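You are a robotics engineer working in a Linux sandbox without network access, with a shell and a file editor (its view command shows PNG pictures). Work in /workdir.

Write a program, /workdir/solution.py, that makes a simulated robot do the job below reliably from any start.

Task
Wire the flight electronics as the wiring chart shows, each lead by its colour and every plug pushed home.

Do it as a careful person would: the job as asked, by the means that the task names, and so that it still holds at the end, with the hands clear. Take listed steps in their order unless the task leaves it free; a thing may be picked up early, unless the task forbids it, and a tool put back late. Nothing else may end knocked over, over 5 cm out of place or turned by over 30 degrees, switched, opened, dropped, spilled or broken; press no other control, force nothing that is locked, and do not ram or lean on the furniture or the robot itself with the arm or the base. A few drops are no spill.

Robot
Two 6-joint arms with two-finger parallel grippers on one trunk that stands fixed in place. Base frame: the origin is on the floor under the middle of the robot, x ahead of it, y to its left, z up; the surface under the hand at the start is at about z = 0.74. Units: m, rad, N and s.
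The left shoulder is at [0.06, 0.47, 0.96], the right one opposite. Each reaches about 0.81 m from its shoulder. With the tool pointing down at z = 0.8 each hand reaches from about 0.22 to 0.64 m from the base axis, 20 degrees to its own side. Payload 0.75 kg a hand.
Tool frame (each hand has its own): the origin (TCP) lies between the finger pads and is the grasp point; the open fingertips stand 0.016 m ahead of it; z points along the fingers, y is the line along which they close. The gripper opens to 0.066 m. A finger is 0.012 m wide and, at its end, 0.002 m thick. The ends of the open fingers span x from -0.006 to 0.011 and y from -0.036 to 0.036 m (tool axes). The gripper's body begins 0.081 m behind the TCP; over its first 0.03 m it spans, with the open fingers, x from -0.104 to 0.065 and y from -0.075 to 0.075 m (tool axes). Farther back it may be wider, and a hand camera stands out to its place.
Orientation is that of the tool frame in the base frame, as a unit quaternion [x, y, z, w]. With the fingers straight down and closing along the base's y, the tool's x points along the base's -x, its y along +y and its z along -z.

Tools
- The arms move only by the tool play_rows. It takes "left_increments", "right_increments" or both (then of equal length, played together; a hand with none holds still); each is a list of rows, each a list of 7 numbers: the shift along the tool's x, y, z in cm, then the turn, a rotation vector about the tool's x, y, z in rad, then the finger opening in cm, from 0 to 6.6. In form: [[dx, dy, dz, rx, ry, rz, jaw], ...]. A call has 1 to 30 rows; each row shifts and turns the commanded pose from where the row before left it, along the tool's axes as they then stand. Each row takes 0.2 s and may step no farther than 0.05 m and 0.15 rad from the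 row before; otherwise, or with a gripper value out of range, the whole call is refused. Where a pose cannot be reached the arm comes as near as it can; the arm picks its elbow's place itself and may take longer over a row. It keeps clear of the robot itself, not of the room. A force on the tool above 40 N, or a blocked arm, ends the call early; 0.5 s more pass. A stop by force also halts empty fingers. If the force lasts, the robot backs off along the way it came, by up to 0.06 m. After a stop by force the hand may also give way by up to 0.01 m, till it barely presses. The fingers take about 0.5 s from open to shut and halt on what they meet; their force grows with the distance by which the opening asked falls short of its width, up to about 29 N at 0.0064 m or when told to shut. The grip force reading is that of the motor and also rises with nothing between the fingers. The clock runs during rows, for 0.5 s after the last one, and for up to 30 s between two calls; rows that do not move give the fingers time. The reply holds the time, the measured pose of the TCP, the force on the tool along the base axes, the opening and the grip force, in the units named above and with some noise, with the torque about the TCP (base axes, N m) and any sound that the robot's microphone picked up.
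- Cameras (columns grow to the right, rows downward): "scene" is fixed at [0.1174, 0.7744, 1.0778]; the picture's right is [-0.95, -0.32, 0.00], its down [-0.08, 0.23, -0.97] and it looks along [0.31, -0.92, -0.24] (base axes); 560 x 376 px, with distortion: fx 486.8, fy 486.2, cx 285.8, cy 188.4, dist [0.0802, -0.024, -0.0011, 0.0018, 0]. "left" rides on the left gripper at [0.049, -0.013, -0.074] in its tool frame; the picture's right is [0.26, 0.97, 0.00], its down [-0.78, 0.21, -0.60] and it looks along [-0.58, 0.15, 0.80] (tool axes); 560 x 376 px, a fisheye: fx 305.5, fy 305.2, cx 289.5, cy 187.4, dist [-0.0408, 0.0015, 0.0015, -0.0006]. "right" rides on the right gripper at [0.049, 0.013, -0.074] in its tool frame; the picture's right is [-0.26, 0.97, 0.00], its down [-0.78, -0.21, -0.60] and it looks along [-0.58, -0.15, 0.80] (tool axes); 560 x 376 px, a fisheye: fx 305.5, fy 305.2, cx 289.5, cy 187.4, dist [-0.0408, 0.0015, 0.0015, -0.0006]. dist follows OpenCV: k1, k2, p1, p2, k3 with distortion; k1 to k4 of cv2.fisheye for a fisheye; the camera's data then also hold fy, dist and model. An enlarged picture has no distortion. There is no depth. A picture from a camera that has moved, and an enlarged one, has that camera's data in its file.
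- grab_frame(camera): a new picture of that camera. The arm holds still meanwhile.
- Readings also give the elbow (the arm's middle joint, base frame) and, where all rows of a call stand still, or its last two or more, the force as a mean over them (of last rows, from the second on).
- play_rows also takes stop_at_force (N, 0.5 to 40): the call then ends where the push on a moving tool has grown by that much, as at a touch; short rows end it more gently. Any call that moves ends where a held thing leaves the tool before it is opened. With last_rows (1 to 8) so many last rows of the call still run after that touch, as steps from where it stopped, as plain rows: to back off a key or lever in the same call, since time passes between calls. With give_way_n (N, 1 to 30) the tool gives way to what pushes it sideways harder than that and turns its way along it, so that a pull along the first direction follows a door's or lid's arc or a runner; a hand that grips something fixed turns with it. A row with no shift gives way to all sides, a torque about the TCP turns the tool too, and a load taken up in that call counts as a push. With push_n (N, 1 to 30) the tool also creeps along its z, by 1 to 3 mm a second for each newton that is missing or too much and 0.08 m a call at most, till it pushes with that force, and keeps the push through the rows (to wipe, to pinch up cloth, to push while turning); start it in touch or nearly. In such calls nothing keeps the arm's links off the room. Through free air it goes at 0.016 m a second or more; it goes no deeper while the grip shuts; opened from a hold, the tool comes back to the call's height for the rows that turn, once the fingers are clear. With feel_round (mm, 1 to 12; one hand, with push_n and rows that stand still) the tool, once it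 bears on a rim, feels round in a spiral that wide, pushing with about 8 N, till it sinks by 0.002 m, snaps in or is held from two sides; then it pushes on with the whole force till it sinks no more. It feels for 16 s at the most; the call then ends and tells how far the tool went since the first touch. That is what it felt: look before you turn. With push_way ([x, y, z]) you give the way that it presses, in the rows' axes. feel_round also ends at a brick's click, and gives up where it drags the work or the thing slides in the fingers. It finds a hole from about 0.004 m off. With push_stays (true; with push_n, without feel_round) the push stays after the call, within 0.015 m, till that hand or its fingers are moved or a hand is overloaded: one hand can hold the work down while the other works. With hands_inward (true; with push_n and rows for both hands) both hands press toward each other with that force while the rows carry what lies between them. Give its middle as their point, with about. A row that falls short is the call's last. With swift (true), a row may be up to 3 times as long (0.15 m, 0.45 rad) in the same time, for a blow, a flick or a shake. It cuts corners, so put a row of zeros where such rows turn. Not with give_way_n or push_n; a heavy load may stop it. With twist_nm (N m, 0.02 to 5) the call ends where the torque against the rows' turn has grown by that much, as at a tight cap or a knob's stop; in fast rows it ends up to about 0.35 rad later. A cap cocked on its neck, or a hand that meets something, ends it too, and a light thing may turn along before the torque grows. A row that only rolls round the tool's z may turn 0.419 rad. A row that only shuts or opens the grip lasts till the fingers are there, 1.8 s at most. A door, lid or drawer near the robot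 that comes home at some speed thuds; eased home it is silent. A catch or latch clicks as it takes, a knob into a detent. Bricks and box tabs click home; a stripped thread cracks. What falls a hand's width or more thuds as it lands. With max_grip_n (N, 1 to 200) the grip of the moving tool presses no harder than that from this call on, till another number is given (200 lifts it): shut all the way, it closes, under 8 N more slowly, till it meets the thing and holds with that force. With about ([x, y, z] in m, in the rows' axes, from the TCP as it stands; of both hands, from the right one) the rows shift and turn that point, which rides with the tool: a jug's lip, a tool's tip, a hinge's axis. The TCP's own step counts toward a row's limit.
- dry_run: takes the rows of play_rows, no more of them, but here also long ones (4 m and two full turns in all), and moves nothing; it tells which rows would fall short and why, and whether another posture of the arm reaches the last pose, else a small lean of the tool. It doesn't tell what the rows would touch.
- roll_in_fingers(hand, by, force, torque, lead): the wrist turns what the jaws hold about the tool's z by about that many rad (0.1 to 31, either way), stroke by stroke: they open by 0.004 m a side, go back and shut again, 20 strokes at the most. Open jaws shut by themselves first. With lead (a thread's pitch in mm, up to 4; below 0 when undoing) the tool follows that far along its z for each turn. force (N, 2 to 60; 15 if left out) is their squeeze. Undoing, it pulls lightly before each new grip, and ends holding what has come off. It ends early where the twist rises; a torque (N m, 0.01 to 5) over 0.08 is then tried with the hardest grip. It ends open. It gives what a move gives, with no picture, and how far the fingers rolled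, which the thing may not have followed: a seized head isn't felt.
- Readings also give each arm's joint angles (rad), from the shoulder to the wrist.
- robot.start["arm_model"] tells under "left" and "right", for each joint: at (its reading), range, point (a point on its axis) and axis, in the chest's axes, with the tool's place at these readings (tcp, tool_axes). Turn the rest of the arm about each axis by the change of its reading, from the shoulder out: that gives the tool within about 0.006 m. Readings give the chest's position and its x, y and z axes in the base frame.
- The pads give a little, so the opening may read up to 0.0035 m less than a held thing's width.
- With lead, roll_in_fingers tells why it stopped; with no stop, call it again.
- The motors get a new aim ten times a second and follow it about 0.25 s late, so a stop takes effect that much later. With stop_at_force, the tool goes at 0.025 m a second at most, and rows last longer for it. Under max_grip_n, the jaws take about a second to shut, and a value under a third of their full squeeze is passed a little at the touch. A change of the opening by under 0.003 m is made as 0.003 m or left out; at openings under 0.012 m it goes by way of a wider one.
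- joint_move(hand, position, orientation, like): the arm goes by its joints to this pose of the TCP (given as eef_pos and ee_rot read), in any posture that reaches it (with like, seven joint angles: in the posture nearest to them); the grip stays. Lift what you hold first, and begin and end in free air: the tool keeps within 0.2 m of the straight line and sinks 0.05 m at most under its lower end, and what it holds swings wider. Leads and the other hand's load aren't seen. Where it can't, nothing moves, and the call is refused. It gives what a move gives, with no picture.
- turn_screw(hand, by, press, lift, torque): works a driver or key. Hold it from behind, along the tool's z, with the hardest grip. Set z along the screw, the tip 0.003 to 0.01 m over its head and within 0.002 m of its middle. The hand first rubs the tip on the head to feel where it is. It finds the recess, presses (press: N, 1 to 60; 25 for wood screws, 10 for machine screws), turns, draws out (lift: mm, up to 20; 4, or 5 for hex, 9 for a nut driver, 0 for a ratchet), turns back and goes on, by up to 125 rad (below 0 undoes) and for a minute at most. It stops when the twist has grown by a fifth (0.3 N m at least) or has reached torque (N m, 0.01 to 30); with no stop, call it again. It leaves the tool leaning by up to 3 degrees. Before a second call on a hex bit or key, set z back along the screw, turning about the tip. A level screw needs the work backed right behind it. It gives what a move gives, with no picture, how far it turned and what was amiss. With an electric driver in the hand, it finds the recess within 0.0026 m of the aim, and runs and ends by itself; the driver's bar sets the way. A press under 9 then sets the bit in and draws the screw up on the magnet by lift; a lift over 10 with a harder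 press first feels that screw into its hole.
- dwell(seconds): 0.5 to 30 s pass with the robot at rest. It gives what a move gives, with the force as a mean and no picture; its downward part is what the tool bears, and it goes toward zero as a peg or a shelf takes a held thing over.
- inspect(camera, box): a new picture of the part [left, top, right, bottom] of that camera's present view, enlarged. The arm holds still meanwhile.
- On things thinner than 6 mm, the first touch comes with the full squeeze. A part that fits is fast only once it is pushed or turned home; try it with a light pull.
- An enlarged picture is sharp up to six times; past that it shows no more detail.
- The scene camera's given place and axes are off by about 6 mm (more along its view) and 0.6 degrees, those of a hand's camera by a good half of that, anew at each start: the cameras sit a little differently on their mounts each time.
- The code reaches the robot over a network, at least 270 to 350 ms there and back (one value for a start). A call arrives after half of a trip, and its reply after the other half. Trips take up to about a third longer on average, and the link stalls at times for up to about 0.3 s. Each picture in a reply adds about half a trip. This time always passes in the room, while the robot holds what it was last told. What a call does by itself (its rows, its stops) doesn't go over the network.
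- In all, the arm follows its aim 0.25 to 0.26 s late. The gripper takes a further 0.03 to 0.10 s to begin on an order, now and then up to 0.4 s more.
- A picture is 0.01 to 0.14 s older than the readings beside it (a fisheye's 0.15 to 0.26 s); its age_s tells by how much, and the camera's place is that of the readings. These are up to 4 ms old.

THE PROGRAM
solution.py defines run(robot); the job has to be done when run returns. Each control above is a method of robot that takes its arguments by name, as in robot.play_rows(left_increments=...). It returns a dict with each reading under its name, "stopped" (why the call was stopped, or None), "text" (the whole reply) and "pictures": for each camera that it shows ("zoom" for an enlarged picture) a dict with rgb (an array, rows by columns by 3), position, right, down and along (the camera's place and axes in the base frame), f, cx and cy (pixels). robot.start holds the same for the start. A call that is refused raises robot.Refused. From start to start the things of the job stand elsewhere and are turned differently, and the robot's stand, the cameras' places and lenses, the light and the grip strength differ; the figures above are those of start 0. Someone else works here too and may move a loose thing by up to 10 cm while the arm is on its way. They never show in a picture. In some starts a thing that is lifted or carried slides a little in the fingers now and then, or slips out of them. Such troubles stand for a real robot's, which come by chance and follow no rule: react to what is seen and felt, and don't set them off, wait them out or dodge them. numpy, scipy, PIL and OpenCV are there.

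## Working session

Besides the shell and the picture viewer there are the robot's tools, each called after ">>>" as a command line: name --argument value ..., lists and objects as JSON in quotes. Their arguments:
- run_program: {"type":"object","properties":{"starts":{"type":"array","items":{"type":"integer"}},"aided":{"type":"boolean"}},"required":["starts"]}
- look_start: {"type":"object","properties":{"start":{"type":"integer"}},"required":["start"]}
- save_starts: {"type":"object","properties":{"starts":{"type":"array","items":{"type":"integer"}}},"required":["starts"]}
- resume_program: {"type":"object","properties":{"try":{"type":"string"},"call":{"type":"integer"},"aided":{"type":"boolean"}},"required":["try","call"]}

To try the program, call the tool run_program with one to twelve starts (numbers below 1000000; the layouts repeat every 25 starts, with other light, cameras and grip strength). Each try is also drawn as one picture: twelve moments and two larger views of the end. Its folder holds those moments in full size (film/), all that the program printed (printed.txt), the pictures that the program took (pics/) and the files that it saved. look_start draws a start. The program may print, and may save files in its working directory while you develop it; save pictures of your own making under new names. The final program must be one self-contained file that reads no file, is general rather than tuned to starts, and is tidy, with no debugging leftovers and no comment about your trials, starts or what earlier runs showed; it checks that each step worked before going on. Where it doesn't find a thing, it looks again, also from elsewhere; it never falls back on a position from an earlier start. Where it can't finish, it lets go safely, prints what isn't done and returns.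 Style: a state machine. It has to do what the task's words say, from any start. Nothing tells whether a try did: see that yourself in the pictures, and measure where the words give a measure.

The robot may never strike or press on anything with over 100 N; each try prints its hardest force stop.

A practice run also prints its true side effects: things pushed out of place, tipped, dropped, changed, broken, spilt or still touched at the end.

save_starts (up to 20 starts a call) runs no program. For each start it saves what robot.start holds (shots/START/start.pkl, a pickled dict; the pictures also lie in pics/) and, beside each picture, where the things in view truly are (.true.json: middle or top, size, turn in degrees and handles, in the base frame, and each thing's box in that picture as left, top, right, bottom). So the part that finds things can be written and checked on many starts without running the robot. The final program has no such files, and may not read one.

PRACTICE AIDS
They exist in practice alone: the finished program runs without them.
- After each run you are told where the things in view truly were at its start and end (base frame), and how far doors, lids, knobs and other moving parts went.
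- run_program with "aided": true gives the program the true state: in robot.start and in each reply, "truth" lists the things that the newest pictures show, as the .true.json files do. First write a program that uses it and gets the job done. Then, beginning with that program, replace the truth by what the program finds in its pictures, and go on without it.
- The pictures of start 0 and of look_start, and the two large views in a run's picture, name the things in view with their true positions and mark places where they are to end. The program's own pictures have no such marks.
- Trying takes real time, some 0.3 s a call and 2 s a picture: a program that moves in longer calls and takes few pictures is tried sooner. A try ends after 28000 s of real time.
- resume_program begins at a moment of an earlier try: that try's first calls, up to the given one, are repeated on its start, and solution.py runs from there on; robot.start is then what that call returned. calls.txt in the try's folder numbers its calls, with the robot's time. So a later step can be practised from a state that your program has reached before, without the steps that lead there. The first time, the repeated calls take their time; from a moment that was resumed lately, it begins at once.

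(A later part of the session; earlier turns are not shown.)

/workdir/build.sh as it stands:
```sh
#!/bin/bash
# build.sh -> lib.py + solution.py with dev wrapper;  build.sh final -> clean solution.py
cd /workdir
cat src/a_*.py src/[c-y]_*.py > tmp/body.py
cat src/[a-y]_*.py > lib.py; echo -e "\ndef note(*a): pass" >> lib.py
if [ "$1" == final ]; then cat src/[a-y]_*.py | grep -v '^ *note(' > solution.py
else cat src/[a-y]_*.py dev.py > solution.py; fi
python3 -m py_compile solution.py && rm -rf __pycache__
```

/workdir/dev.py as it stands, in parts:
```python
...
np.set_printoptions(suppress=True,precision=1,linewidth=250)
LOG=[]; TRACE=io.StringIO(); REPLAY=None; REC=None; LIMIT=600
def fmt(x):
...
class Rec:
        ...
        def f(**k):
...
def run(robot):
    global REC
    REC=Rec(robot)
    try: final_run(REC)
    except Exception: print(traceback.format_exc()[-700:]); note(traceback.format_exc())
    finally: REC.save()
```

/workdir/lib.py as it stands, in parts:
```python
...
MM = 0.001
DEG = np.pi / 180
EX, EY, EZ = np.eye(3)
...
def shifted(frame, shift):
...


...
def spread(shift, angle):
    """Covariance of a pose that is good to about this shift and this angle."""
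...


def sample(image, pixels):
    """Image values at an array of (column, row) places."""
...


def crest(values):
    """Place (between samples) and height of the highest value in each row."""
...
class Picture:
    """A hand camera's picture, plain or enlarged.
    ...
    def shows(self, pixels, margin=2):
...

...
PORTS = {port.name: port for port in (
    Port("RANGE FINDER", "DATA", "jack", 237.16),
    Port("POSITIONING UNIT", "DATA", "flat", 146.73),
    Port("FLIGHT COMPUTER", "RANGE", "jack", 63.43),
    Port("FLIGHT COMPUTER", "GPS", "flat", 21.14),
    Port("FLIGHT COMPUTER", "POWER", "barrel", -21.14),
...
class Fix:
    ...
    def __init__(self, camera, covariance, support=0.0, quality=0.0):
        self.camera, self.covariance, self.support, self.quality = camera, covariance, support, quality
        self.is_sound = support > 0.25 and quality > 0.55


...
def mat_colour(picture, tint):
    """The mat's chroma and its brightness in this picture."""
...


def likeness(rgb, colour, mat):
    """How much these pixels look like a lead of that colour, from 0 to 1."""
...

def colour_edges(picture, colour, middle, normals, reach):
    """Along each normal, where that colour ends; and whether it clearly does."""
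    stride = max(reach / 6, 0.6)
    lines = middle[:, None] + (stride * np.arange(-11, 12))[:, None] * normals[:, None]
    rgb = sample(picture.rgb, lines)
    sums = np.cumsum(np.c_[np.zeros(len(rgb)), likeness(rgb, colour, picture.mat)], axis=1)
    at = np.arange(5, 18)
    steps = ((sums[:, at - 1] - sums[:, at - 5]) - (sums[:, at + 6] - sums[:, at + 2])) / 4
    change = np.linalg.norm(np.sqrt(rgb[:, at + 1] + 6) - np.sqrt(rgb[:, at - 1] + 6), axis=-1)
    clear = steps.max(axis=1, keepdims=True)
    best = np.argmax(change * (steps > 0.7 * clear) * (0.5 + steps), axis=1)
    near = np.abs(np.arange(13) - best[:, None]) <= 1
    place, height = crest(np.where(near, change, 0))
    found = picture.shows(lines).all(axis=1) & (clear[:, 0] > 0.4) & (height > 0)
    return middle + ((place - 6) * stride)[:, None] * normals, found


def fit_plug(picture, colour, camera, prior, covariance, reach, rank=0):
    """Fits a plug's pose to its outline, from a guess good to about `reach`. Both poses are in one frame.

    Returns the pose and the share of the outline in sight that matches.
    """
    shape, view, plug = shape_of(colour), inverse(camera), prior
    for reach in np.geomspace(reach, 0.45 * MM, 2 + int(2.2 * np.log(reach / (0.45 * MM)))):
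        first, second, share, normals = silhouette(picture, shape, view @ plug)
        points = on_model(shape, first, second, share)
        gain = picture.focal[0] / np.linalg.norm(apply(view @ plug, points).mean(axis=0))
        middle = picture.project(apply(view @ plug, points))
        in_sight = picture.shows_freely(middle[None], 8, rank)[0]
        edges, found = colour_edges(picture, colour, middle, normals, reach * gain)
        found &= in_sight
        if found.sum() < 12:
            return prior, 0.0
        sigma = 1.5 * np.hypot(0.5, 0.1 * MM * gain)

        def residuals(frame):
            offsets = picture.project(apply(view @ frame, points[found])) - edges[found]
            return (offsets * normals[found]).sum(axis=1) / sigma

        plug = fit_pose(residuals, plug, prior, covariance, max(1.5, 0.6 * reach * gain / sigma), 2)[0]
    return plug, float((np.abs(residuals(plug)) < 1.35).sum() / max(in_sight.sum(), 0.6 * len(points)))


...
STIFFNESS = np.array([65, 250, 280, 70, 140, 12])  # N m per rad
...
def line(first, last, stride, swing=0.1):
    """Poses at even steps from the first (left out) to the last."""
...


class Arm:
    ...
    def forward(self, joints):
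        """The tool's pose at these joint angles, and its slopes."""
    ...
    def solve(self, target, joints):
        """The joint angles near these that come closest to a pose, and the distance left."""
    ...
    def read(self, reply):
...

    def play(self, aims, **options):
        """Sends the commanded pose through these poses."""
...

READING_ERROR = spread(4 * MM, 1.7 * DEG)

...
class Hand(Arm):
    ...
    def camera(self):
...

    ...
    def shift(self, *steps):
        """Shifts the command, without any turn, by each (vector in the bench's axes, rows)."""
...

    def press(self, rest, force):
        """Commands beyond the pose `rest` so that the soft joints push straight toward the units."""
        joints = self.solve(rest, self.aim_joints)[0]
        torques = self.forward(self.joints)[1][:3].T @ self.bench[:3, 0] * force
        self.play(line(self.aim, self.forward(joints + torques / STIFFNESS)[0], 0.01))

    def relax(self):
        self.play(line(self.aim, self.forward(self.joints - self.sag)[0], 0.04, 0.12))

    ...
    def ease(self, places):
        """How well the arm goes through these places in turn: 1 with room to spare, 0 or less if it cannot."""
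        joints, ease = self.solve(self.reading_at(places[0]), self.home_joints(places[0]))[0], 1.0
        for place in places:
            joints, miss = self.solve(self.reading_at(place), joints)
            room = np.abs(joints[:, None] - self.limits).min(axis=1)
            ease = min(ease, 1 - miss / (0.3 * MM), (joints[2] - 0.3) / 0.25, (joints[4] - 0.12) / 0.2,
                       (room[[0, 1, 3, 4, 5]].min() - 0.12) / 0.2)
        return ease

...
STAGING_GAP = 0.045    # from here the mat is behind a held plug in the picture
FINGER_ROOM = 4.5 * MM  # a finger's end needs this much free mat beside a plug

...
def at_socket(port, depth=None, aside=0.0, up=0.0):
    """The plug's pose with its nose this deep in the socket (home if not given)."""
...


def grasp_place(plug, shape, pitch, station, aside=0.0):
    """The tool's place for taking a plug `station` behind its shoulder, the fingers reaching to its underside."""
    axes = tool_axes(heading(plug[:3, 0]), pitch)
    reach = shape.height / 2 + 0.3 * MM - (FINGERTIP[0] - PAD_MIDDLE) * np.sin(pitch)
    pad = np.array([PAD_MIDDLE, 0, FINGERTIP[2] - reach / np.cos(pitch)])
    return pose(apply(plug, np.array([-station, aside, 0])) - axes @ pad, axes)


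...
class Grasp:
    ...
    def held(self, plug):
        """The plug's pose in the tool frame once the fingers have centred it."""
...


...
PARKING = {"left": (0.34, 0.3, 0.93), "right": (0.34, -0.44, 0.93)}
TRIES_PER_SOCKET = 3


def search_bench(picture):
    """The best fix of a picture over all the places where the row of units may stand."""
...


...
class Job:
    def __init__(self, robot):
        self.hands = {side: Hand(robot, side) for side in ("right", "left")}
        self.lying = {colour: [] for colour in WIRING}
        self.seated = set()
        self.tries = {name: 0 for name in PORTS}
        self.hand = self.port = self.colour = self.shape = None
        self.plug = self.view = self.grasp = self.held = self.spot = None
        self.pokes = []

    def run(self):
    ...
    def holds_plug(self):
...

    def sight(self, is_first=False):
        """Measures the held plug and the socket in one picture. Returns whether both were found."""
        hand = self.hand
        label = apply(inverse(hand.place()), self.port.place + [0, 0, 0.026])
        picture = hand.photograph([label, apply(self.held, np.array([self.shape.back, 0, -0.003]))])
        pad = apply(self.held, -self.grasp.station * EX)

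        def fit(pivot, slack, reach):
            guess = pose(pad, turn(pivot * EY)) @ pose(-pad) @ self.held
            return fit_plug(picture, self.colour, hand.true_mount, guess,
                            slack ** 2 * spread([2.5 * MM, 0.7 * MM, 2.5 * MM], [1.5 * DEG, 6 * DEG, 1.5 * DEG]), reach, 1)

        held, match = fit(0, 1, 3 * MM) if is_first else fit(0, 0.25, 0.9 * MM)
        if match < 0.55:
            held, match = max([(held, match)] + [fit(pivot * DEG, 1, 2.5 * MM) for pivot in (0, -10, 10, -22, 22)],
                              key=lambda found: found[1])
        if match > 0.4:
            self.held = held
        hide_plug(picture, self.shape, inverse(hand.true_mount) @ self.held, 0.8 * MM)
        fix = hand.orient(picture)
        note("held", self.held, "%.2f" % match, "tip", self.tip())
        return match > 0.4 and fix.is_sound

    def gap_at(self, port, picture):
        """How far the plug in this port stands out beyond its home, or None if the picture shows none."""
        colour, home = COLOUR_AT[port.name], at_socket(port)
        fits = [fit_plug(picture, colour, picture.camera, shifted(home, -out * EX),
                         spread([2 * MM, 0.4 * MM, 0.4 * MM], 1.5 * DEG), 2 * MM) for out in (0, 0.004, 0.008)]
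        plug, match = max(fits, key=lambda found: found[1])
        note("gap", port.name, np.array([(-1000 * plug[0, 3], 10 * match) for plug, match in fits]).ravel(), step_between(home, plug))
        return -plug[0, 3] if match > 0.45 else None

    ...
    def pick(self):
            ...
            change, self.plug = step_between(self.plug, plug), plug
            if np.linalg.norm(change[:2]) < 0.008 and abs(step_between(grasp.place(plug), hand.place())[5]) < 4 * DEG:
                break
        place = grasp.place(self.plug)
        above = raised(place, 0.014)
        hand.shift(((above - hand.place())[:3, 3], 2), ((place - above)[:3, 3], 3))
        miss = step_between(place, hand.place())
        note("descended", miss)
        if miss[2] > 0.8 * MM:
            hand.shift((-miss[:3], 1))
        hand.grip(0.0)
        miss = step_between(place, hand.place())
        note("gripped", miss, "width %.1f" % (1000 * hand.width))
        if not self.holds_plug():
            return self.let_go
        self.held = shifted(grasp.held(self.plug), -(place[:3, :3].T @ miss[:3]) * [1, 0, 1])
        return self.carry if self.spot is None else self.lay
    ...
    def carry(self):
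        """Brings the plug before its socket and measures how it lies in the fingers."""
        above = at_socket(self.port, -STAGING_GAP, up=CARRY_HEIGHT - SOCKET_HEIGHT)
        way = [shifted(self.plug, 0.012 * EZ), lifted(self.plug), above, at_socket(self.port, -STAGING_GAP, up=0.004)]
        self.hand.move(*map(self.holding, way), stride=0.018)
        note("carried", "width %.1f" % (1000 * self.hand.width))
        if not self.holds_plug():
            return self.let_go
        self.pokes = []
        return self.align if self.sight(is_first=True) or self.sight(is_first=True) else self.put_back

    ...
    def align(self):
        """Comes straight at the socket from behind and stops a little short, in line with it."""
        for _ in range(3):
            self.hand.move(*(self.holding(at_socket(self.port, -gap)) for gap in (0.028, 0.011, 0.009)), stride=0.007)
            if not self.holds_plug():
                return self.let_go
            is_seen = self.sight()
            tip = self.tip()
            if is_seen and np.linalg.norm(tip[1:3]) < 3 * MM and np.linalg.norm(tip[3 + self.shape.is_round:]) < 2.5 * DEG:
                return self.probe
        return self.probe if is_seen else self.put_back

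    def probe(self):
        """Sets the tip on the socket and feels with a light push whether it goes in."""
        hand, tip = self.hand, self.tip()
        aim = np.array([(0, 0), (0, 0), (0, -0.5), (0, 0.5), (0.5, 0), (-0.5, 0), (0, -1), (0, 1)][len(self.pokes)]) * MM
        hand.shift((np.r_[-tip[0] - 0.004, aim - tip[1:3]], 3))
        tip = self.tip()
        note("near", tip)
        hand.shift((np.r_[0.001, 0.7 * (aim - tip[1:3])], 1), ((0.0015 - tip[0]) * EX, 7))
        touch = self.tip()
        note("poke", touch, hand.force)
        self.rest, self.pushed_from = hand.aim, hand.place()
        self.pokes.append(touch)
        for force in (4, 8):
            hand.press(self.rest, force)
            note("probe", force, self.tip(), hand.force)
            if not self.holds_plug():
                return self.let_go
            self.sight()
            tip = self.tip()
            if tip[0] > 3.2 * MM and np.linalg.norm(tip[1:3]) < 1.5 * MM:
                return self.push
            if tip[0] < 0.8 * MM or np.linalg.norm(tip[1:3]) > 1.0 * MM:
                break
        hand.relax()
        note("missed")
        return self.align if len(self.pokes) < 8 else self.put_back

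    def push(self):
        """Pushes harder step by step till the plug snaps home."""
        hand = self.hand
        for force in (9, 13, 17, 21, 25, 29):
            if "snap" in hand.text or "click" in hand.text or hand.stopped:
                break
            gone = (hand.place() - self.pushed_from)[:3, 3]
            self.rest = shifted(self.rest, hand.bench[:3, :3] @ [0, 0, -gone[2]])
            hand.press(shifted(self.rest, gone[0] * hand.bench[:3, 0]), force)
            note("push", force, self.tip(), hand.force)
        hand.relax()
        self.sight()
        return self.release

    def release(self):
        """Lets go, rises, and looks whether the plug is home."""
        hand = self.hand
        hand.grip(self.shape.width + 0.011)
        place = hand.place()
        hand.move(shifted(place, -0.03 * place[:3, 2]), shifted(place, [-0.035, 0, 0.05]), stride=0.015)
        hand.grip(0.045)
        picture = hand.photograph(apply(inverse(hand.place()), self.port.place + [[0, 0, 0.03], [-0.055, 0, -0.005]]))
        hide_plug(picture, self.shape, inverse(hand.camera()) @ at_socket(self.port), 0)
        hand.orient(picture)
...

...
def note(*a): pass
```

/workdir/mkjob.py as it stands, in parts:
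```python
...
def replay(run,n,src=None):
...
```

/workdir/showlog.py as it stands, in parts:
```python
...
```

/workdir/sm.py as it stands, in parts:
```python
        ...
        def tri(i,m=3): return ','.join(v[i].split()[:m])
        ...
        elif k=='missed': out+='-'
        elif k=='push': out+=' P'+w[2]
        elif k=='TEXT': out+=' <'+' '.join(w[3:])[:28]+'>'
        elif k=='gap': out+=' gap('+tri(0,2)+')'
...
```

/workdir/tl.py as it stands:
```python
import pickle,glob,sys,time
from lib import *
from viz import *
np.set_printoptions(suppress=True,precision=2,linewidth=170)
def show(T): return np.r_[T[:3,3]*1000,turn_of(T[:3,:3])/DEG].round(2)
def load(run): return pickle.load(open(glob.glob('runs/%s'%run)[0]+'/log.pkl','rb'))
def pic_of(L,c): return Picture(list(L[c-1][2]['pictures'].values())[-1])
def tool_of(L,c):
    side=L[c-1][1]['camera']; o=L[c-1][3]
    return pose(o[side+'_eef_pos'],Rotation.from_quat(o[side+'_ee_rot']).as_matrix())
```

```bash
cd /workdir && python3 - <<'E'
import pickle,numpy as np,json,glob
s=pickle.load(open('shots/1/start.pkl','rb')); print(s['arm_model']['left']['range'])
E
python3 - <<'E'
import sys; sys.path.insert(0,'/workdir')
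import pickle,glob
from lib import *
for d in sorted(glob.glob('runs/016_start*'),key=lambda d:int(d.split('t')[-1])):
    s,L=pickle.load(open(d+'/log.pkl','rb'))
    p=Picture(L[2][2]['pictures']['zoom']); f=search_bench(p); print(d[-2:],(1000*(p.read[:3,3]-f.camera[:3,3])).round(0),end='; ')
E
```

```text
[[-3.05433, 3.05433], [-1.81514, 1.22173], [0.0, 0.0], [0.03491, 3.10669], [-3.05433, 3.05433], [-1.8326, 2.19911], [-3.05433, 3.05433]]
t1 [556.  -9. 734.]; t2 [564. -16. 734.]; t3 [560. -17. 738.]; t4 [567. -19. 731.]; t5 [510. -20. 735.]; t6 [556. -15. 745.]; t7 [565. -16. 732.]; t8 [562. -18. 738.]; t9 [565. -17. 735.]; 10 [508. -14. 742.]; 11 [562. -16. 734.]; 12 [560. -14. 733.]; 
```

```bash
cd /workdir && grep -E " (gap|found) " runs/018_start4/trace.txt | cut -c1-140 | tr '\n' ';' | cut -c1-1500; python3 showlog.py 018_start4 3 440 72 311 343 345 446 520
```

```text
19 found [-90.0 63.3 5.1 -0.0 0.2 -9.7] 0.94;44 gap FLIGHT COMPUTER RANGE [-0.5 8.6 -0.4 8.5 0.1 8.5] [0.5 0.1 0.2 -0.2 -0.6 -0.8];46 found [-79.2 120.9 2.9 0.1 0.0 -16.3] 1.00;70 gap RANGE FINDER DATA [-0.4 9.6 -0.3 9.7 0.0 8.3] [0.3 0.1 -0.1 -0.3 -1.2 -0.2];72 found [-77.8 193.9 2.7 -0.2 0.1 -13.8] 0.97;82 found [-124.2 157.8 2.4 0.2 -0.0 -6.3] 0.82;92 found [-165.9 110.7 2.7 0.4 -0.3 -17.3] 0.71;102 found [-64.8 248.6 3.0 -0.1 0.5 -13.2] 0.94;172 found [-96.8 144.8 2.1 0.1 -0.0 -7.5] 0.93;240 found [-97.1 148.2 2.3 -0.2 0.3 -6.9] 0.92;311 found [-71.0 -171.7 5.3 0.2 0.8 -21.0] 1.00;320 found [-72.5 -165.0 4.1 0.0 0.3 -21.1] 1.00;343 gap FLIGHT COMPUTER POWER [-0.0 8.0 0.1 8.1 0.3 8.4] [-0.3 -0.0 0.6 -0.1 1.1 0.6];345 found [-94.6 -218.9 3.7 0.1 0.1 -32.9] 1.00;446 gap POWER MODULE 5 V [-0.3 3.4 -0.1 3.4 0.2 3.4] [0.3 -0.1 -0.0 0.1 -0.4 -0.5];520 found [-52.8 -307.6 6.8 0.3 0.2 11.8] 0.99;
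```

View /workdir/tmp/a.png

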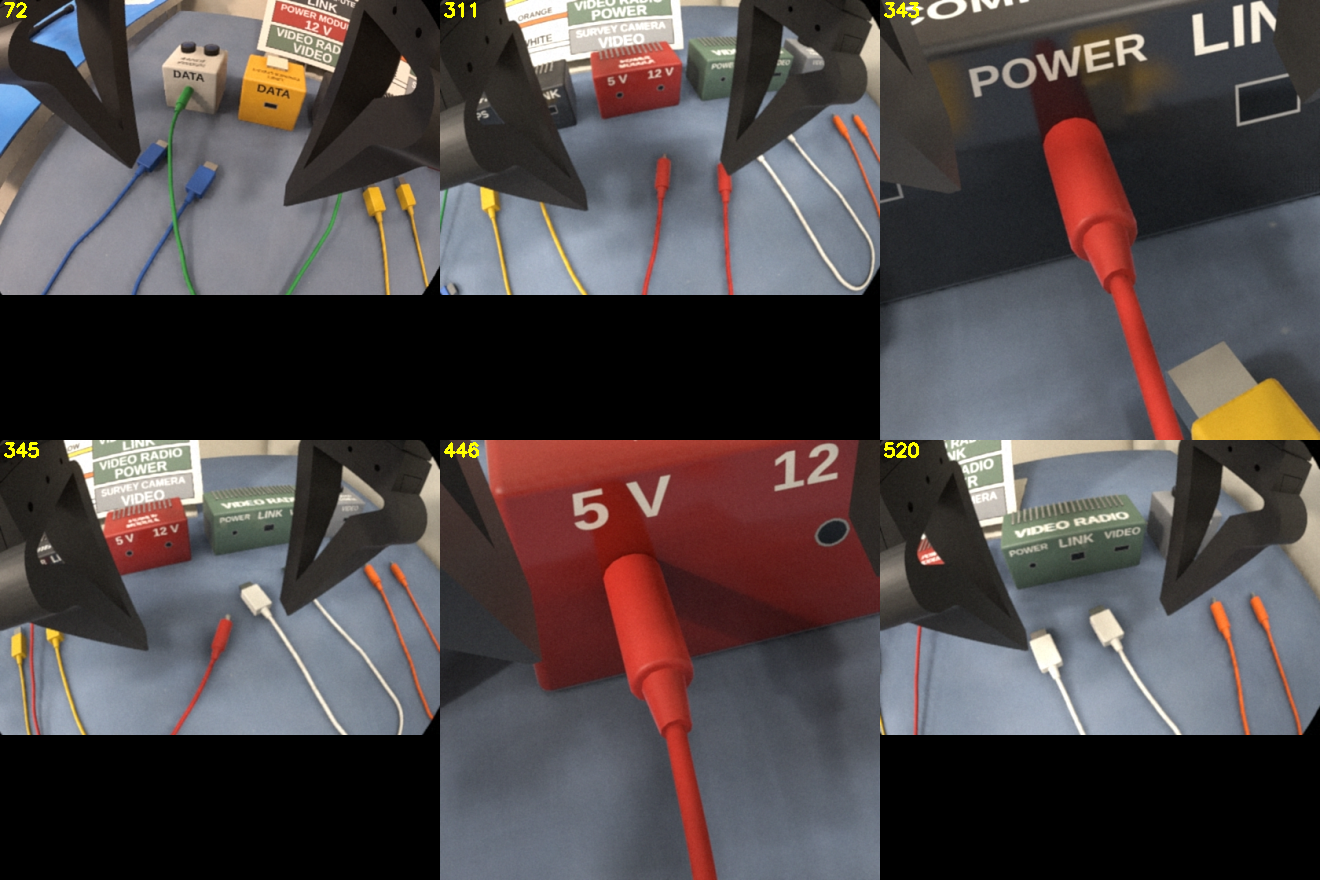

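```bash
cd /workdir && cat > ed.py <<'E'
def sub(fn,a,b):
    fn='/workdir/src/'+[f for f in __import__('os').listdir('/workdir/src') if f.startswith(fn)][0]
    s=open(fn).read(); assert s.count(a)==1,(fn,a[:60],s.count(a)); open(fn,'w').write(s.replace(a,b))
def between(fn,a,b,new):
    fn='/workdir/src/'+[f for f in __import__('os').listdir('/workdir/src') if f.startswith(fn)][0]
    s=open(fn).read(); assert s.count(a)==1,(a,s.count(a)); i=s.index(a); j=s.index(b,i+1) if b else len(s); open(fn,'w').write(s[:i]+new+s[j:])
E
python3 - <<'E'
from ed import *
sub('c','self.is_sound = support > 0.25 and quality > 0.55','self.is_sound = support > 0.25 and quality > 0.55 or support > 0.15 and quality > 0.85')
between('d','def colour_edges','def fit_plug','''def colour_edges(picture, colour, middle, normals, reach, is_close=False):
    """Along each normal, where that colour ends; and whether it clearly does.

    Once the guess is close, a change of shade counts too where the background has the same colour.
    """
    stride = max(reach / 6, 0.6)
    lines = middle[:, None] + (stride * np.arange(-11, 12))[:, None] * normals[:, None]
    rgb = sample(picture.rgb, lines)
    alike = likeness(rgb, colour, picture.mat)
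    sums = np.cumsum(np.c_[np.zeros(len(rgb)), alike], axis=1)
    at = np.arange(5, 18)
    steps = ((sums[:, at - 1] - sums[:, at - 5]) - (sums[:, at + 6] - sums[:, at + 2])) / 4
    change = np.linalg.norm(np.sqrt(rgb[:, at + 1] + 6) - np.sqrt(rgb[:, at - 1] + 6), axis=-1)
    steps[is_close & (alike.min(axis=1) > 0.5) & (change.max(axis=1) > 0.35 + 2 * np.median(change, axis=1))] = 1
    clear = steps.max(axis=1, keepdims=True)
    best = np.argmax(change * (steps > 0.7 * clear) * (0.5 + steps), axis=1)
    near = np.abs(np.arange(13) - best[:, None]) <= 1
    place, height = crest(np.where(near, change, 0))
    found = picture.shows(lines).all(axis=1) & (clear[:, 0] > 0.4) & (height > 0)
    return middle + ((place - 6) * stride)[:, None] * normals, found


''')
sub('d','colour_edges(picture, colour, middle, normals, reach * gain)','colour_edges(picture, colour, middle, normals, reach * gain, reach < MM)')
between('f','    def press(','    def relax','''    def press(self, rest, force, point):
        """Commands beyond the pose `rest` so that the soft joints push this point of the tool toward the units.

        The waist is softest. Where it would have to wind up too far, the socket bears a side load.
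        """
        tool, slopes = self.forward(self.joints)
        slopes = slopes[:3] + np.cross(slopes[3:].T, tool[:3, :3] @ point).T
        ahead, aside = self.bench[:3, :2].T @ slopes
        most = LONGEST_WIND_UP * STIFFNESS[0] / np.linalg.norm(slopes[:, 0])
        side_load = (np.clip(force * ahead[0], -most, most) - force * ahead[0]) / aside[0]
        joints = self.solve(rest, self.aim_joints)[0] + (force * ahead + side_load * aside) / STIFFNESS
        self.play(line(self.aim, self.forward(joints)[0], 0.01))

''')
sub('f','READING_ERROR = ','LONGEST_WIND_UP = 0.066                  # by which the command may lead the tool round the waist\nREADING_ERROR = ')
sub('f','''                       (room[[0, 1, 3, 4, 5]].min() - 0.12) / 0.2)''','''                       (room[1] - 0.035) / 0.2, (room[[0, 3, 4, 5]].min() - 0.12) / 0.2)''')
sub('g','reach = shape.height / 2 + 0.3 * MM -','reach = shape.height / 2 - MAT_CLEARANCE -')
sub('g','FINGER_ROOM = 4.5','MAT_CLEARANCE = 2.8 * MM  # of the open fingertips, which come forward as they shut\nFINGER_ROOM = 4.5')
sub('h','if miss[2] > 0.8 * MM:','if miss[2] > 1.3 * MM:')
sub('h','''        return self.align if self.sight(is_first=True) or self.sight(is_first=True) else self.put_back''','''        return self.align if self.sight(is_first=True)[0] or self.sight(is_first=True)[0] else self.put_back''')
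sub('h','return match > 0.4 and fix.is_sound','return match > 0.4, fix.is_sound')
sub('h','Returns whether both were found."""','Returns whether each was found."""')
sub('h','is_seen = self.sight()','is_seen = all(self.sight())')
sub('h','(0.028, 0.011, 0.009)','(0.028, 0.013, 0.011)')
between('h','    def probe(','    def release','''    def probe(self):
        """Sets the tip on the socket's lead-in and looks whether a light push has centred it there."""
        hand, tip = self.hand, self.tip()
        hand.shift((np.r_[-tip[0] - 0.004, -tip[1:3]], 3))
        tip = self.tip()
        note("near", tip)
        self.centred = [shifted(frame, -hand.bench[:3, 1:3] @ tip[1:3]) for frame in (hand.tool, hand.aim)]
        hand.shift((np.r_[0.001, -0.7 * tip[1:3]], 1), ((-0.0007 - tip[0]) * EX, 5))
        note("poke", self.tip(), hand.force)
        self.pokes += 1
        self.press(5)
        note("probe", 5, self.tip(), hand.force)
        if not self.holds_plug():
            return self.let_go
        self.sight()
        tip = self.tip()
        return self.push if tip[0] > -1.5 * MM and abs(tip[1]) < 1.4 * MM and abs(tip[2]) < 1.1 * MM else self.withdraw

    def withdraw(self):
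        """Takes the push off a plug that has not gone in."""
        self.hand.relax()
        note("missed")
        return self.align if self.pokes < POKES_PER_GRASP else self.put_back

    def press(self, force):
        """Pushes the held plug straight ahead from where it has got to, keeping the tool at the socket's height."""
        hand = self.hand
        tool, aim = self.centred
        ahead, _, up = hand.bench[:3, :3].T @ (hand.tool - tool)[:3, 3]
        self.centred[1] = aim = shifted(aim, -0.7 * up * EZ)
        hand.press(shifted(aim, ahead * hand.bench[:3, 0]), force, self.held[:3, 3])

    def push(self):
        """Pushes harder step by step till the plug snaps home."""
        hand = self.hand
        for force in (8, 11, 14, 17, 20, 23, 26, 29, 32):
            if "snap" in hand.text or "click" in hand.text or hand.stopped:
                break
            if force > 14 and self.tip()[0] < 2.3 * MM:
                return self.withdraw
            self.press(force)
            note("push", force, self.tip(), hand.force, (hand.aim - hand.tool)[:3, 3] * 1000)
        hand.relax()
        self.sight()
        return self.release

''')
sub('h','self.pokes = []\n        return self.align','self.pokes = 0\n        return self.align')
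sub('h','        self.pokes = []\n','        self.pokes, self.centred = 0, None\n')
sub('h','TRIES_PER_SOCKET = 3','TRIES_PER_SOCKET = 3\nPOKES_PER_GRASP = 4')
sub('h','return -plug[0, 3] if match > 0.45 else None','return -plug[0, 3] if match > 0.3 else None')
E
./build.sh; cat > tmp/z.py <<'E'
import sys; sys.path.insert(0,'/workdir')
from mkjob import *
from tl import *
for run,n in (('018_start4',446),('018_start4',356),('018_start4',358),('018_start2',355),('018_start2',359)):
    job,G,L=replay(run,n)
    while L[n-1][0]!='inspect': n-=1
    pic=pic_of(L,n); h=job.hand; pic.mat=mat_colour(pic,h.tint)
    for f,name in ((G['fit_plug'],'old'),(fit_plug,'new')):
        if n==446: P,m=f(pic,'red',h.camera(),at_socket(PORTS['POWER MODULE 5 V']),spread([2*MM,0.4*MM,0.4*MM],1.5*DEG),2*MM)
        else: P,m=f(pic,'red',h.true_mount,job.held,0.06*spread([2.5*MM,0.7*MM,2.5*MM],[1.5*DEG,6*DEG,1.5*DEG]),0.9*MM)
        print(run,n,name,show(P),round(m,2))
E
python3 tmp/z.py
```

```text
018_start4 446 old [   0.3 -138.1   32.     0.1   -0.4   -0.5] 0.34
018_start4 446 new [   0.6 -138.2   31.5    0.6   -0.6   -0.6] 0.82
018_start4 356 old [ -14.4   -0.1   10.6   -0.5 -178.9    1.2] 0.61
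018_start4 356 new [ -14.4   -0.1   10.6   -0.5 -178.9    1.2] 0.61
018_start4 358 old [ -13.4   -0.7   16.5    2.1 -164.1    0.4] 0.64
018_start4 358 new [ -13.4   -0.6   16.5    1.9 -164.1    0.5] 0.77
018_start2 355 old [ -13.9   -0.4   18.3    0.7 -164.4    0.9] 0.52
018_start2 355 new [ -14.    -0.1   17.9    0.  -165.1    1. ] 0.78
018_start2 357 old [ -13.9   -0.6   17.6    1.1 -165.7    0.9] 0.58
018_start2 357 new [ -13.9   -0.3   17.8    0.5 -165.5    0.9] 0.61
```

```bash
cd /workdir && sed -i 's/LIMIT=600/LIMIT=520/; s/print(traceback.format_exc()\[-700:\])/print(traceback.format_exc()[-120:])/' dev.py && ./build.sh
```

```text
(no output)
```

>>> run_program --starts '[1,2,3,5]'

```text
start 1: the program ran to its end; ended at 708 s after 413 calls; force stops 5, the hardest at 41 N; side effects: none; picture: runs/019_start1/film.png
truly, at the start (base frame, m): green lead middle [0.329, 0.026, 0.743]; green plug middle [0.454, 0.081, 0.745], turned -76.0 degrees; green plug middle [0.441, 0.023, 0.746], turned -69.0 degrees; blue lead middle [0.386, 0.228, 0.742]; blue plug middle [0.508, 0.244, 0.745], turned -96.0 degrees; blue plug middle [0.503, 0.188, 0.745], turned -96.0 degrees; red lead middle [0.381, -0.145, 0.743]; red plug middle [0.503, -0.153, 0.746], turned -108.0 degrees; red plug middle [0.486, -0.206, 0.746], turned -108.0 degrees; yellow lead middle [0.392, -0.042, 0.743]; yellow plug middle [0.512, -0.013, 0.746], turned -86.0 degrees; yellow plug middle [0.517, -0.067, 0.746], turned -91.0 degrees; orange lead middle [0.346, -0.382, 0.742]; orange plug middle [0.467, -0.36, 0.746], turned -93.0 degrees; orange plug middle [0.465, -0.416, 0.746], turned -93.0 degrees; white lead middle [0.283, -0.205, 0.742]
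truly, at the end (base frame, m): green lead middle [0.448, 0.095, 0.752]; green plug middle [0.548, 0.22, 0.772], turned -90.0 degrees; green plug middle [0.548, 0.048, 0.772], turned -90.0 degrees; blue lead middle [0.415, 0.168, 0.749]; blue plug middle [0.545, 0.131, 0.772], turned -91.0 degrees; blue plug middle [0.505, 0.185, 0.745], turned -75.0 degrees; red lead middle [0.478, -0.255, 0.763]; red plug middle [0.482, -0.15, 0.75], turned -8.0 degrees; red plug middle [0.54, -0.156, 0.773], turned -84.0 degrees; yellow lead middle [0.465, -0.143, 0.761]; yellow plug middle [0.476, -0.058, 0.746], turned 178.0 degrees; yellow plug middle [0.547, -0.315, 0.772], turned -90.0 degrees; orange lead middle [0.425, -0.241, 0.751]; orange plug middle [0.54, -0.197, 0.77], turned -89.0 degrees; orange plug middle [0.545, -0.272, 0.772], turned -90.0 degrees; white lead middle [0.429, -0.417, 0.753]
Not done: the blue lead is not home in FLIGHT COMPUTER GPS.
Not done: the red lead is not home in FLIGHT COMPUTER POWER.
Not done: the yellow lead is not home in FLIGHT COMPUTER LINK.

start 2: the program ran to its end; ended at 742 s after 454 calls; force stops 15, the hardest at 48 N; side effects: none; picture: runs/019_start2/film.png
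truly, at the start (base frame, m): green lead middle [0.362, 0.06, 0.742]; green plug middle [0.482, 0.097, 0.745], turned -86.0 degrees; green plug middle [0.486, 0.042, 0.745], turned -86.0 degrees; blue lead middle [0.393, 0.25, 0.742]; blue plug middle [0.517, 0.252, 0.745], turned -102.0 degrees; blue plug middle [0.505, 0.198, 0.745], turned -102.0 degrees; red lead middle [0.362, -0.121, 0.743]; red plug middle [0.48, -0.153, 0.746], turned -113.0 degrees; red plug middle [0.457, -0.202, 0.746], turned -115.0 degrees; yellow lead middle [0.342, -0.091, 0.743]; yellow plug middle [0.464, -0.057, 0.746], turned -87.0 degrees; yellow plug middle [0.465, -0.11, 0.747], turned -89.0 degrees; orange lead middle [0.296, -0.37, 0.742]; orange plug middle [0.419, -0.38, 0.746], turned -108.0 degrees; orange plug middle [0.402, -0.433, 0.746], turned -108.0 degrees; white lead middle [0.31, -0.293, 0.742]
truly, at the end (base frame, m): green lead middle [0.437, 0.126, 0.752]; green plug middle [0.548, 0.22, 0.772], turned -90.0 degrees; green plug middle [0.548, 0.048, 0.772], turned -90.0 degrees; blue lead middle [0.433, 0.096, 0.756]; blue plug middle [0.545, 0.13, 0.771], turned -90.0 degrees; blue plug middle [0.546, 0.006, 0.772], turned -90.0 degrees; red lead middle [0.486, -0.265, 0.76]; red plug middle [0.472, -0.246, 0.749], turned -5.0 degrees; red plug middle [0.546, -0.154, 0.772], turned -88.0 degrees; yellow lead middle [0.432, -0.303, 0.749]; yellow plug middle [0.547, -0.314, 0.772], turned -92.0 degrees; yellow plug middle [0.462, -0.183, 0.747], turned -13.0 degrees; orange lead middle [0.461, -0.306, 0.75]; orange plug middle [0.542, -0.191, 0.746], turned -41.0 degrees; orange plug middle [0.543, -0.272, 0.772], turned -90.0 degrees; white lead middle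 [0.403, -0.427, 0.75]
Not done: the yellow lead is not home in FLIGHT COMPUTER LINK.
Not done: the white lead is not home in VIDEO RADIO VIDEO.

start 3: the program ran to its end; ended at 615 s after 359 calls; force stops 3, the hardest at 40 N; side effects: none; picture: runs/019_start3/film.png
truly, at the start (base frame, m): green lead middle [0.352, 0.119, 0.743]; green plug middle [0.478, 0.116, 0.746], turned -101.0 degrees; green plug middle [0.465, 0.061, 0.745], turned -105.0 degrees; blue lead middle [0.399, 0.149, 0.742]; blue plug middle [0.49, 0.232, 0.745], turned -62.0 degrees; blue plug middle [0.518, 0.184, 0.745], turned -61.0 degrees; red lead middle [0.311, -0.122, 0.742]; red plug middle [0.434, -0.129, 0.746], turned -106.0 degrees; red plug middle [0.419, -0.182, 0.746], turned -106.0 degrees; yellow lead middle [0.358, -0.019, 0.742]; yellow plug middle [0.48, 0.008, 0.746], turned -90.0 degrees; yellow plug middle [0.48, -0.048, 0.746], turned -91.0 degrees; orange lead middle [0.363, -0.467, 0.742]; orange plug middle [0.451, -0.38, 0.746], turned -58.0 degrees; orange plug middle [0.481, -0.428, 0.746], turned -58.0 degrees; white lead middle [0.339, -0.235, 0.742]
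truly, at the end (base frame, m): green lead middle [0.431, 0.12, 0.753]; green plug middle [0.547, 0.22, 0.772], turned -90.0 degrees; green plug middle [0.543, 0.048, 0.772], turned -90.0 degrees; blue lead middle [0.431, 0.087, 0.756]; blue plug middle [0.545, 0.13, 0.772], turned -90.0 degrees; blue plug middle [0.545, 0.007, 0.773], turned -92.0 degrees; red lead middle [0.429, -0.109, 0.757]; red plug middle [0.545, -0.153, 0.773], turned -89.0 degrees; yellow lead middle [0.384, -0.25, 0.773]; yellow plug middle [0.547, -0.315, 0.772], turned -90.0 degrees; yellow plug middle [0.394, -0.141, 0.748], turned 69.0 degrees; orange lead middle [0.414, -0.309, 0.753]; orange plug middle [0.545, -0.197, 0.772], turned -90.0 degrees; orange plug middle [0.437, -0.389, 0.746], turned -87.0 degrees; white lead middle [0.433, -0.374, 0.755]; white plug middle [0.545, -0.358, 0.773], turned -90.0 degrees
Not done: the orange lead is not home in VIDEO RADIO POWER.

start 5: the program ran to its end; ended at 636 s after 382 calls; force stops 2, the hardest at 45 N; side effects: none; picture: runs/019_start5/film.png
truly, at the start (base frame, m): green lead middle [0.269, 0.072, 0.742]; green plug middle [0.394, 0.07, 0.745], turned -104.0 degrees; green plug middle [0.381, 0.015, 0.745], turned -104.0 degrees; blue lead middle [0.289, 0.179, 0.742]; blue plug middle [0.404, 0.224, 0.745], turned -82.0 degrees; blue plug middle [0.412, 0.169, 0.745], turned -82.0 degrees; red lead middle [0.275, -0.168, 0.742]; red plug middle [0.397, -0.147, 0.746], turned -93.0 degrees; red plug middle [0.394, -0.203, 0.746], turned -93.0 degrees; yellow lead middle [0.337, -0.107, 0.742]; yellow plug middle [0.445, -0.071, 0.746], turned -68.0 degrees; yellow plug middle [0.466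, -0.123, 0.746], turned -68.0 degrees; orange lead middle [0.342, -0.454, 0.742]; orange plug middle [0.446, -0.387, 0.746], turned -70.0 degrees; orange plug middle [0.465, -0.439, 0.746], turned -70.0 degrees; white lead middle [0.299, -0.335, 0.742]
truly, at the end (base frame, m): green lead middle [0.381, 0.116, 0.755]; green plug middle [0.498, 0.22, 0.772], turned -89.0 degrees; green plug middle [0.491, 0.048, 0.771], turned -90.0 degrees; blue lead middle [0.379, 0.08, 0.756]; blue plug middle [0.495, 0.13, 0.772], turned -90.0 degrees; blue plug middle [0.496, 0.006, 0.772], turned -90.0 degrees; red lead middle [0.378, -0.097, 0.755]; red plug middle [0.496, -0.036, 0.772], turned -89.0 degrees; yellow lead middle [0.391, -0.186, 0.759]; yellow plug middle [0.497, -0.078, 0.772], turned -90.0 degrees; yellow plug middle [0.498, -0.315, 0.772], turned -90.0 degrees; orange lead middle [0.377, -0.227, 0.755]; orange plug middle [0.495, -0.272, 0.773], turned -90.0 degrees; white lead middle [0.371, -0.405, 0.749]; white plug middle [0.495, -0.358, 0.773], turned -90.0 degrees; white plug middle [0.484, -0.444, 0.746], turned -89.0 degrees
```

```bash
cd /workdir && python3 - <<'E'
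s=open('sm.py').read()
s=s.replace("""elif k=='push': out+=' P'+w[2]""","""elif k=='push': out=re.sub(r' P[\\d:.-]+$','',out)+' P'+w[2]+':'+tri(0,1)""")
s=s.replace("""elif k=='TEXT': out+=' <'+' '.join(w[3:])[:28]+'>'""","""elif k=='TEXT': out+=' <'+','.join([a for a,b in (('blk','blocked'),('F40','passed its limit'),('snap','snap'),('pop','pop'),('click','click'),('thud','thud'),('left','left the'),('short','short')) if b in l] or [' '.join(w[3:])[:60]])+'>'""")
open('sm.py','w').write(s)
E
python3 sm.py 019
```

```text
##### runs/019_start1

16 green FC RANGE: |G19 l25/18 w9.5 p P17:9.6 <snap> P20:13.4 gap(-0.7,9.6)
42 green RANGE FINDER DATA: |G44 l15/18 w9.7 p P20:7.6 <snap> P23:11.4 gap(-0.4,9.7)
68 blue FC GPS: |G70 l40/18 |G74 l40/18 |G78 l35/18
80 blue POSITIONING UNIT DATA: |G82 l15/18 w16.0 p P20:4.0 <snap> P23:8.1 gap(-0.2,9.7)
107 red FC POWER: |G110 r25/18 |G114 r25/18 |G118 r25/18
120 red POWER MODULE 5 V: |G122 r15/18 |G126 r15/18 w10.7 p P29:11.7 <F40> P32:13.5 gap(2.8,7.5)
155 white SURVEY CAMERA VIDEO: |G159 r15/18 w18.0 p P20:11.7 <F40> P23:16.2 gap(-0.0,0.0)
187 white SURVEY CAMERA VIDEO: |G193 r15/18 w18.0 p P17:3.9 <snap> P20:6.9 gap(-0.2,9.8)
218 orange POWER MODULE 12 V: |G220 r15/18 w10.5 p P29:14.9 <F40> P32:16.2 gap(5.1,7.9)
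249 orange VIDEO RADIO POWER: |G251 r15/15R w10.5 let_go |G263 r15/18 w10.7 p P20:6.9 <snap> P23:9.1 gap(-0.5,9.5)
289 white VIDEO RADIO VIDEO: <F40> <F40> |G311 r15/18 w18.0 p P14:1.5- p P17:4.5 <snap> P20:8.1 gap(-0.4,9.7)
344 yellow FC LINK: |G346 l45/18R w16.0 let_go |G357 r15/34R w0.0 let_go |G370 r15/34R w0.0 let_go
381 yellow VIDEO RADIO LINK: |G383 r15/18 w16.0 p P20:7.1 <snap> P23:11.1 gap(0.3,9.6) finish
##### runs/019_start2

16 green FC RANGE: |G19 l20/18 w9.5 p P17:8.9 <snap> P20:13.2 gap(-0.1,9.8)
42 green RANGE FINDER DATA: |G44 l15/18 w9.5 p P17:7.6 <snap> P20:11.7 gap(-0.7,9.0)
69 blue FC GPS: |G71 l35/18 w16.0 p P14:6.7 <snap> P17:9.2 gap(-0.5,10.0)
94 blue POSITIONING UNIT DATA: |G96 l45/21 w15.8 p P14:1.7- p P11:2.5 <snap> P14:5.9 gap(-0.0,9.9)
127 red FC POWER: |G130 r25/18 w10.5 p P17:4.9 <snap> P20:9.3 gap(-0.1,9.6)
153 red POWER MODULE 5 V: |G155 r15/18 w10.7 p P17:4.6 <snap> P20:8.6 gap(-0.8,8.8)
179 white SURVEY CAMERA VIDEO: |G185 r15/18 w17.7 p P14:3.5 <snap> P17:7.2 gap(-0.4,9.6)
207 orange POWER MODULE 12 V: |G209 r15/18 w10.5 p P26:4.4 <F40> P29:4.7 gap(5.6,8.1)
235 orange VIDEO RADIO POWER: |G237 r15/18 w10.5 p P26:7.0 <F40> P29:7.5 gap(1.1,9.4)
263 white VIDEO RADIO VIDEO: |G267 r15/9R w18.0 let_go |G286 r15/15 w17.7 put_back let_go |G303 r15/15 w18.0 p- p- <F40> <F40> <F40> <F40> <F40> p <F40>- <F40> <F40> <F40> <F40> <F40> p <F40>- put_back let_go
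348 yellow FC LINK: |G350 r20/15 w16.0 p P14:1.1- p P14:0.4- p P17:3.9 <F40> P20:2.5 gap(-0.0,0.0)
397 yellow FC LINK: |G403 r35/50R |G407 r5/50R w2.0 let_go
414 yellow VIDEO RADIO LINK: |G416 r15/15 w17.0 <pop> p P14:1.0- p P20:7.8 <snap> P23:12.1 gap(0.7,8.5) finish
##### runs/019_start3

16 green FC RANGE: |G19 l25/18 w9.4 p P23:9.6 <F40> P26:9.8 gap(3.3,9.9)
44 green RANGE FINDER DATA: |G46 l15/18 w9.6 p P14:6.9 <snap> P17:10.4 gap(-0.3,9.6)
69 blue FC GPS: |G71 l35/18 w15.8 p P23:5.0 <F40,snap> P26:9.3 gap(-0.2,9.9)
98 blue POSITIONING UNIT DATA: |G100 l15/18 w15.8 p P20:3.7 <snap> P23:7.8 gap(-0.6,9.5)
124 red FC POWER: |G127 r30/18 w10.6 p P20:4.7 <snap> P23:8.4 gap(-0.2,9.6)
153 red POWER MODULE 5 V: |G155 r15/18 w10.6 p P14:2.2- p P26:7.0 <F40,snap> P29:9.1 gap(-0.3,9.5)
191 white SURVEY CAMERA VIDEO: |G193 r15/18 w17.8 p P17:4.0 <snap> P20:6.8 gap(-0.5,9.7)
218 orange POWER MODULE 12 V: |G220 r15/18 w10.8 p P20:5.4 <snap> P23:9.0 gap(-0.6,9.4)
244 orange VIDEO RADIO POWER: |G246 r15/18 |G250 r15/18 |G254 r15/18R w10.6 let_go
261 white VIDEO RADIO VIDEO: |G263 r15/18 w17.8 p P17:4.7 <snap> P20:8.6 gap(-0.5,9.6)
286 yellow FC LINK: |G288 r25/18 w15.8 p P14:7.0 <snap> P17:11.0 gap(0.5,9.7)
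311 yellow VIDEO RADIO LINK: |G313 r15/18R w15.8 let_go |G322 r15/9R w15.8 <pop> let_go |G333 r15/18 w16.1 p P20:6.6 <snap> P23:10.6 gap(0.4,9.8) finish
##### runs/019_start5

16 green FC RANGE: |G19 l15/18 w9.6 p P23:6.5 <F40> P26:6.6 gap(4.8,7.1)
46 green RANGE FINDER DATA: |G48 l15/18 w9.6 p P26:7.9 <snap> P29:12.4 gap(-0.4,9.0)
74 blue FC GPS: |G76 l25/18 w15.9 p P17:4.1 <snap> P20:8.1 gap(-0.6,9.5)
101 blue POSITIONING UNIT DATA: |G103 l15/18 w15.9 p P17:2.8 <snap> P20:6.8 gap(-0.4,9.4)
126 red FC POWER: |G129 r15/18R w10.7 let_go |G138 r15/18R w10.7 let_go |G147 r20/18 w10.7 p P14:2.2- p P14:4.4 <snap> P17:9.0 gap(-0.1,9.6)
179 red POWER MODULE 5 V: |G181 r15/18 w10.7 p P23:8.3 <snap> P26:10.1 gap(-0.9,9.4)
206 white SURVEY CAMERA VIDEO: |G208 r15/18 w17.7 p P23:5.1 <snap> P26:8.9 gap(-0.6,9.6)
233 orange POWER MODULE 12 V: |G235 r15/18 w10.7 p P23:7.8 <snap> P26:9.7 gap(-0.4,9.5)
260 orange VIDEO RADIO POWER: |G262 r20/21 <F40> w15.4 let_go |G279 r25/21 w10.7 <pop> p P20:5.5 <snap> P23:9.7 gap(-0.3,9.8)
303 white VIDEO RADIO VIDEO: |G305 r15/21 w17.7 p P14:4.8 <snap> P17:8.6 gap(-0.5,9.6)
329 yellow FC LINK: |G331 r15/18 w15.7 p P20:6.3 <snap> P23:11.3 gap(0.3,9.8)
355 yellow VIDEO RADIO LINK: |G357 r15/18 w15.7 p P17:7.8 <snap> P20:11.3 gap(0.3,9.8) finish
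```

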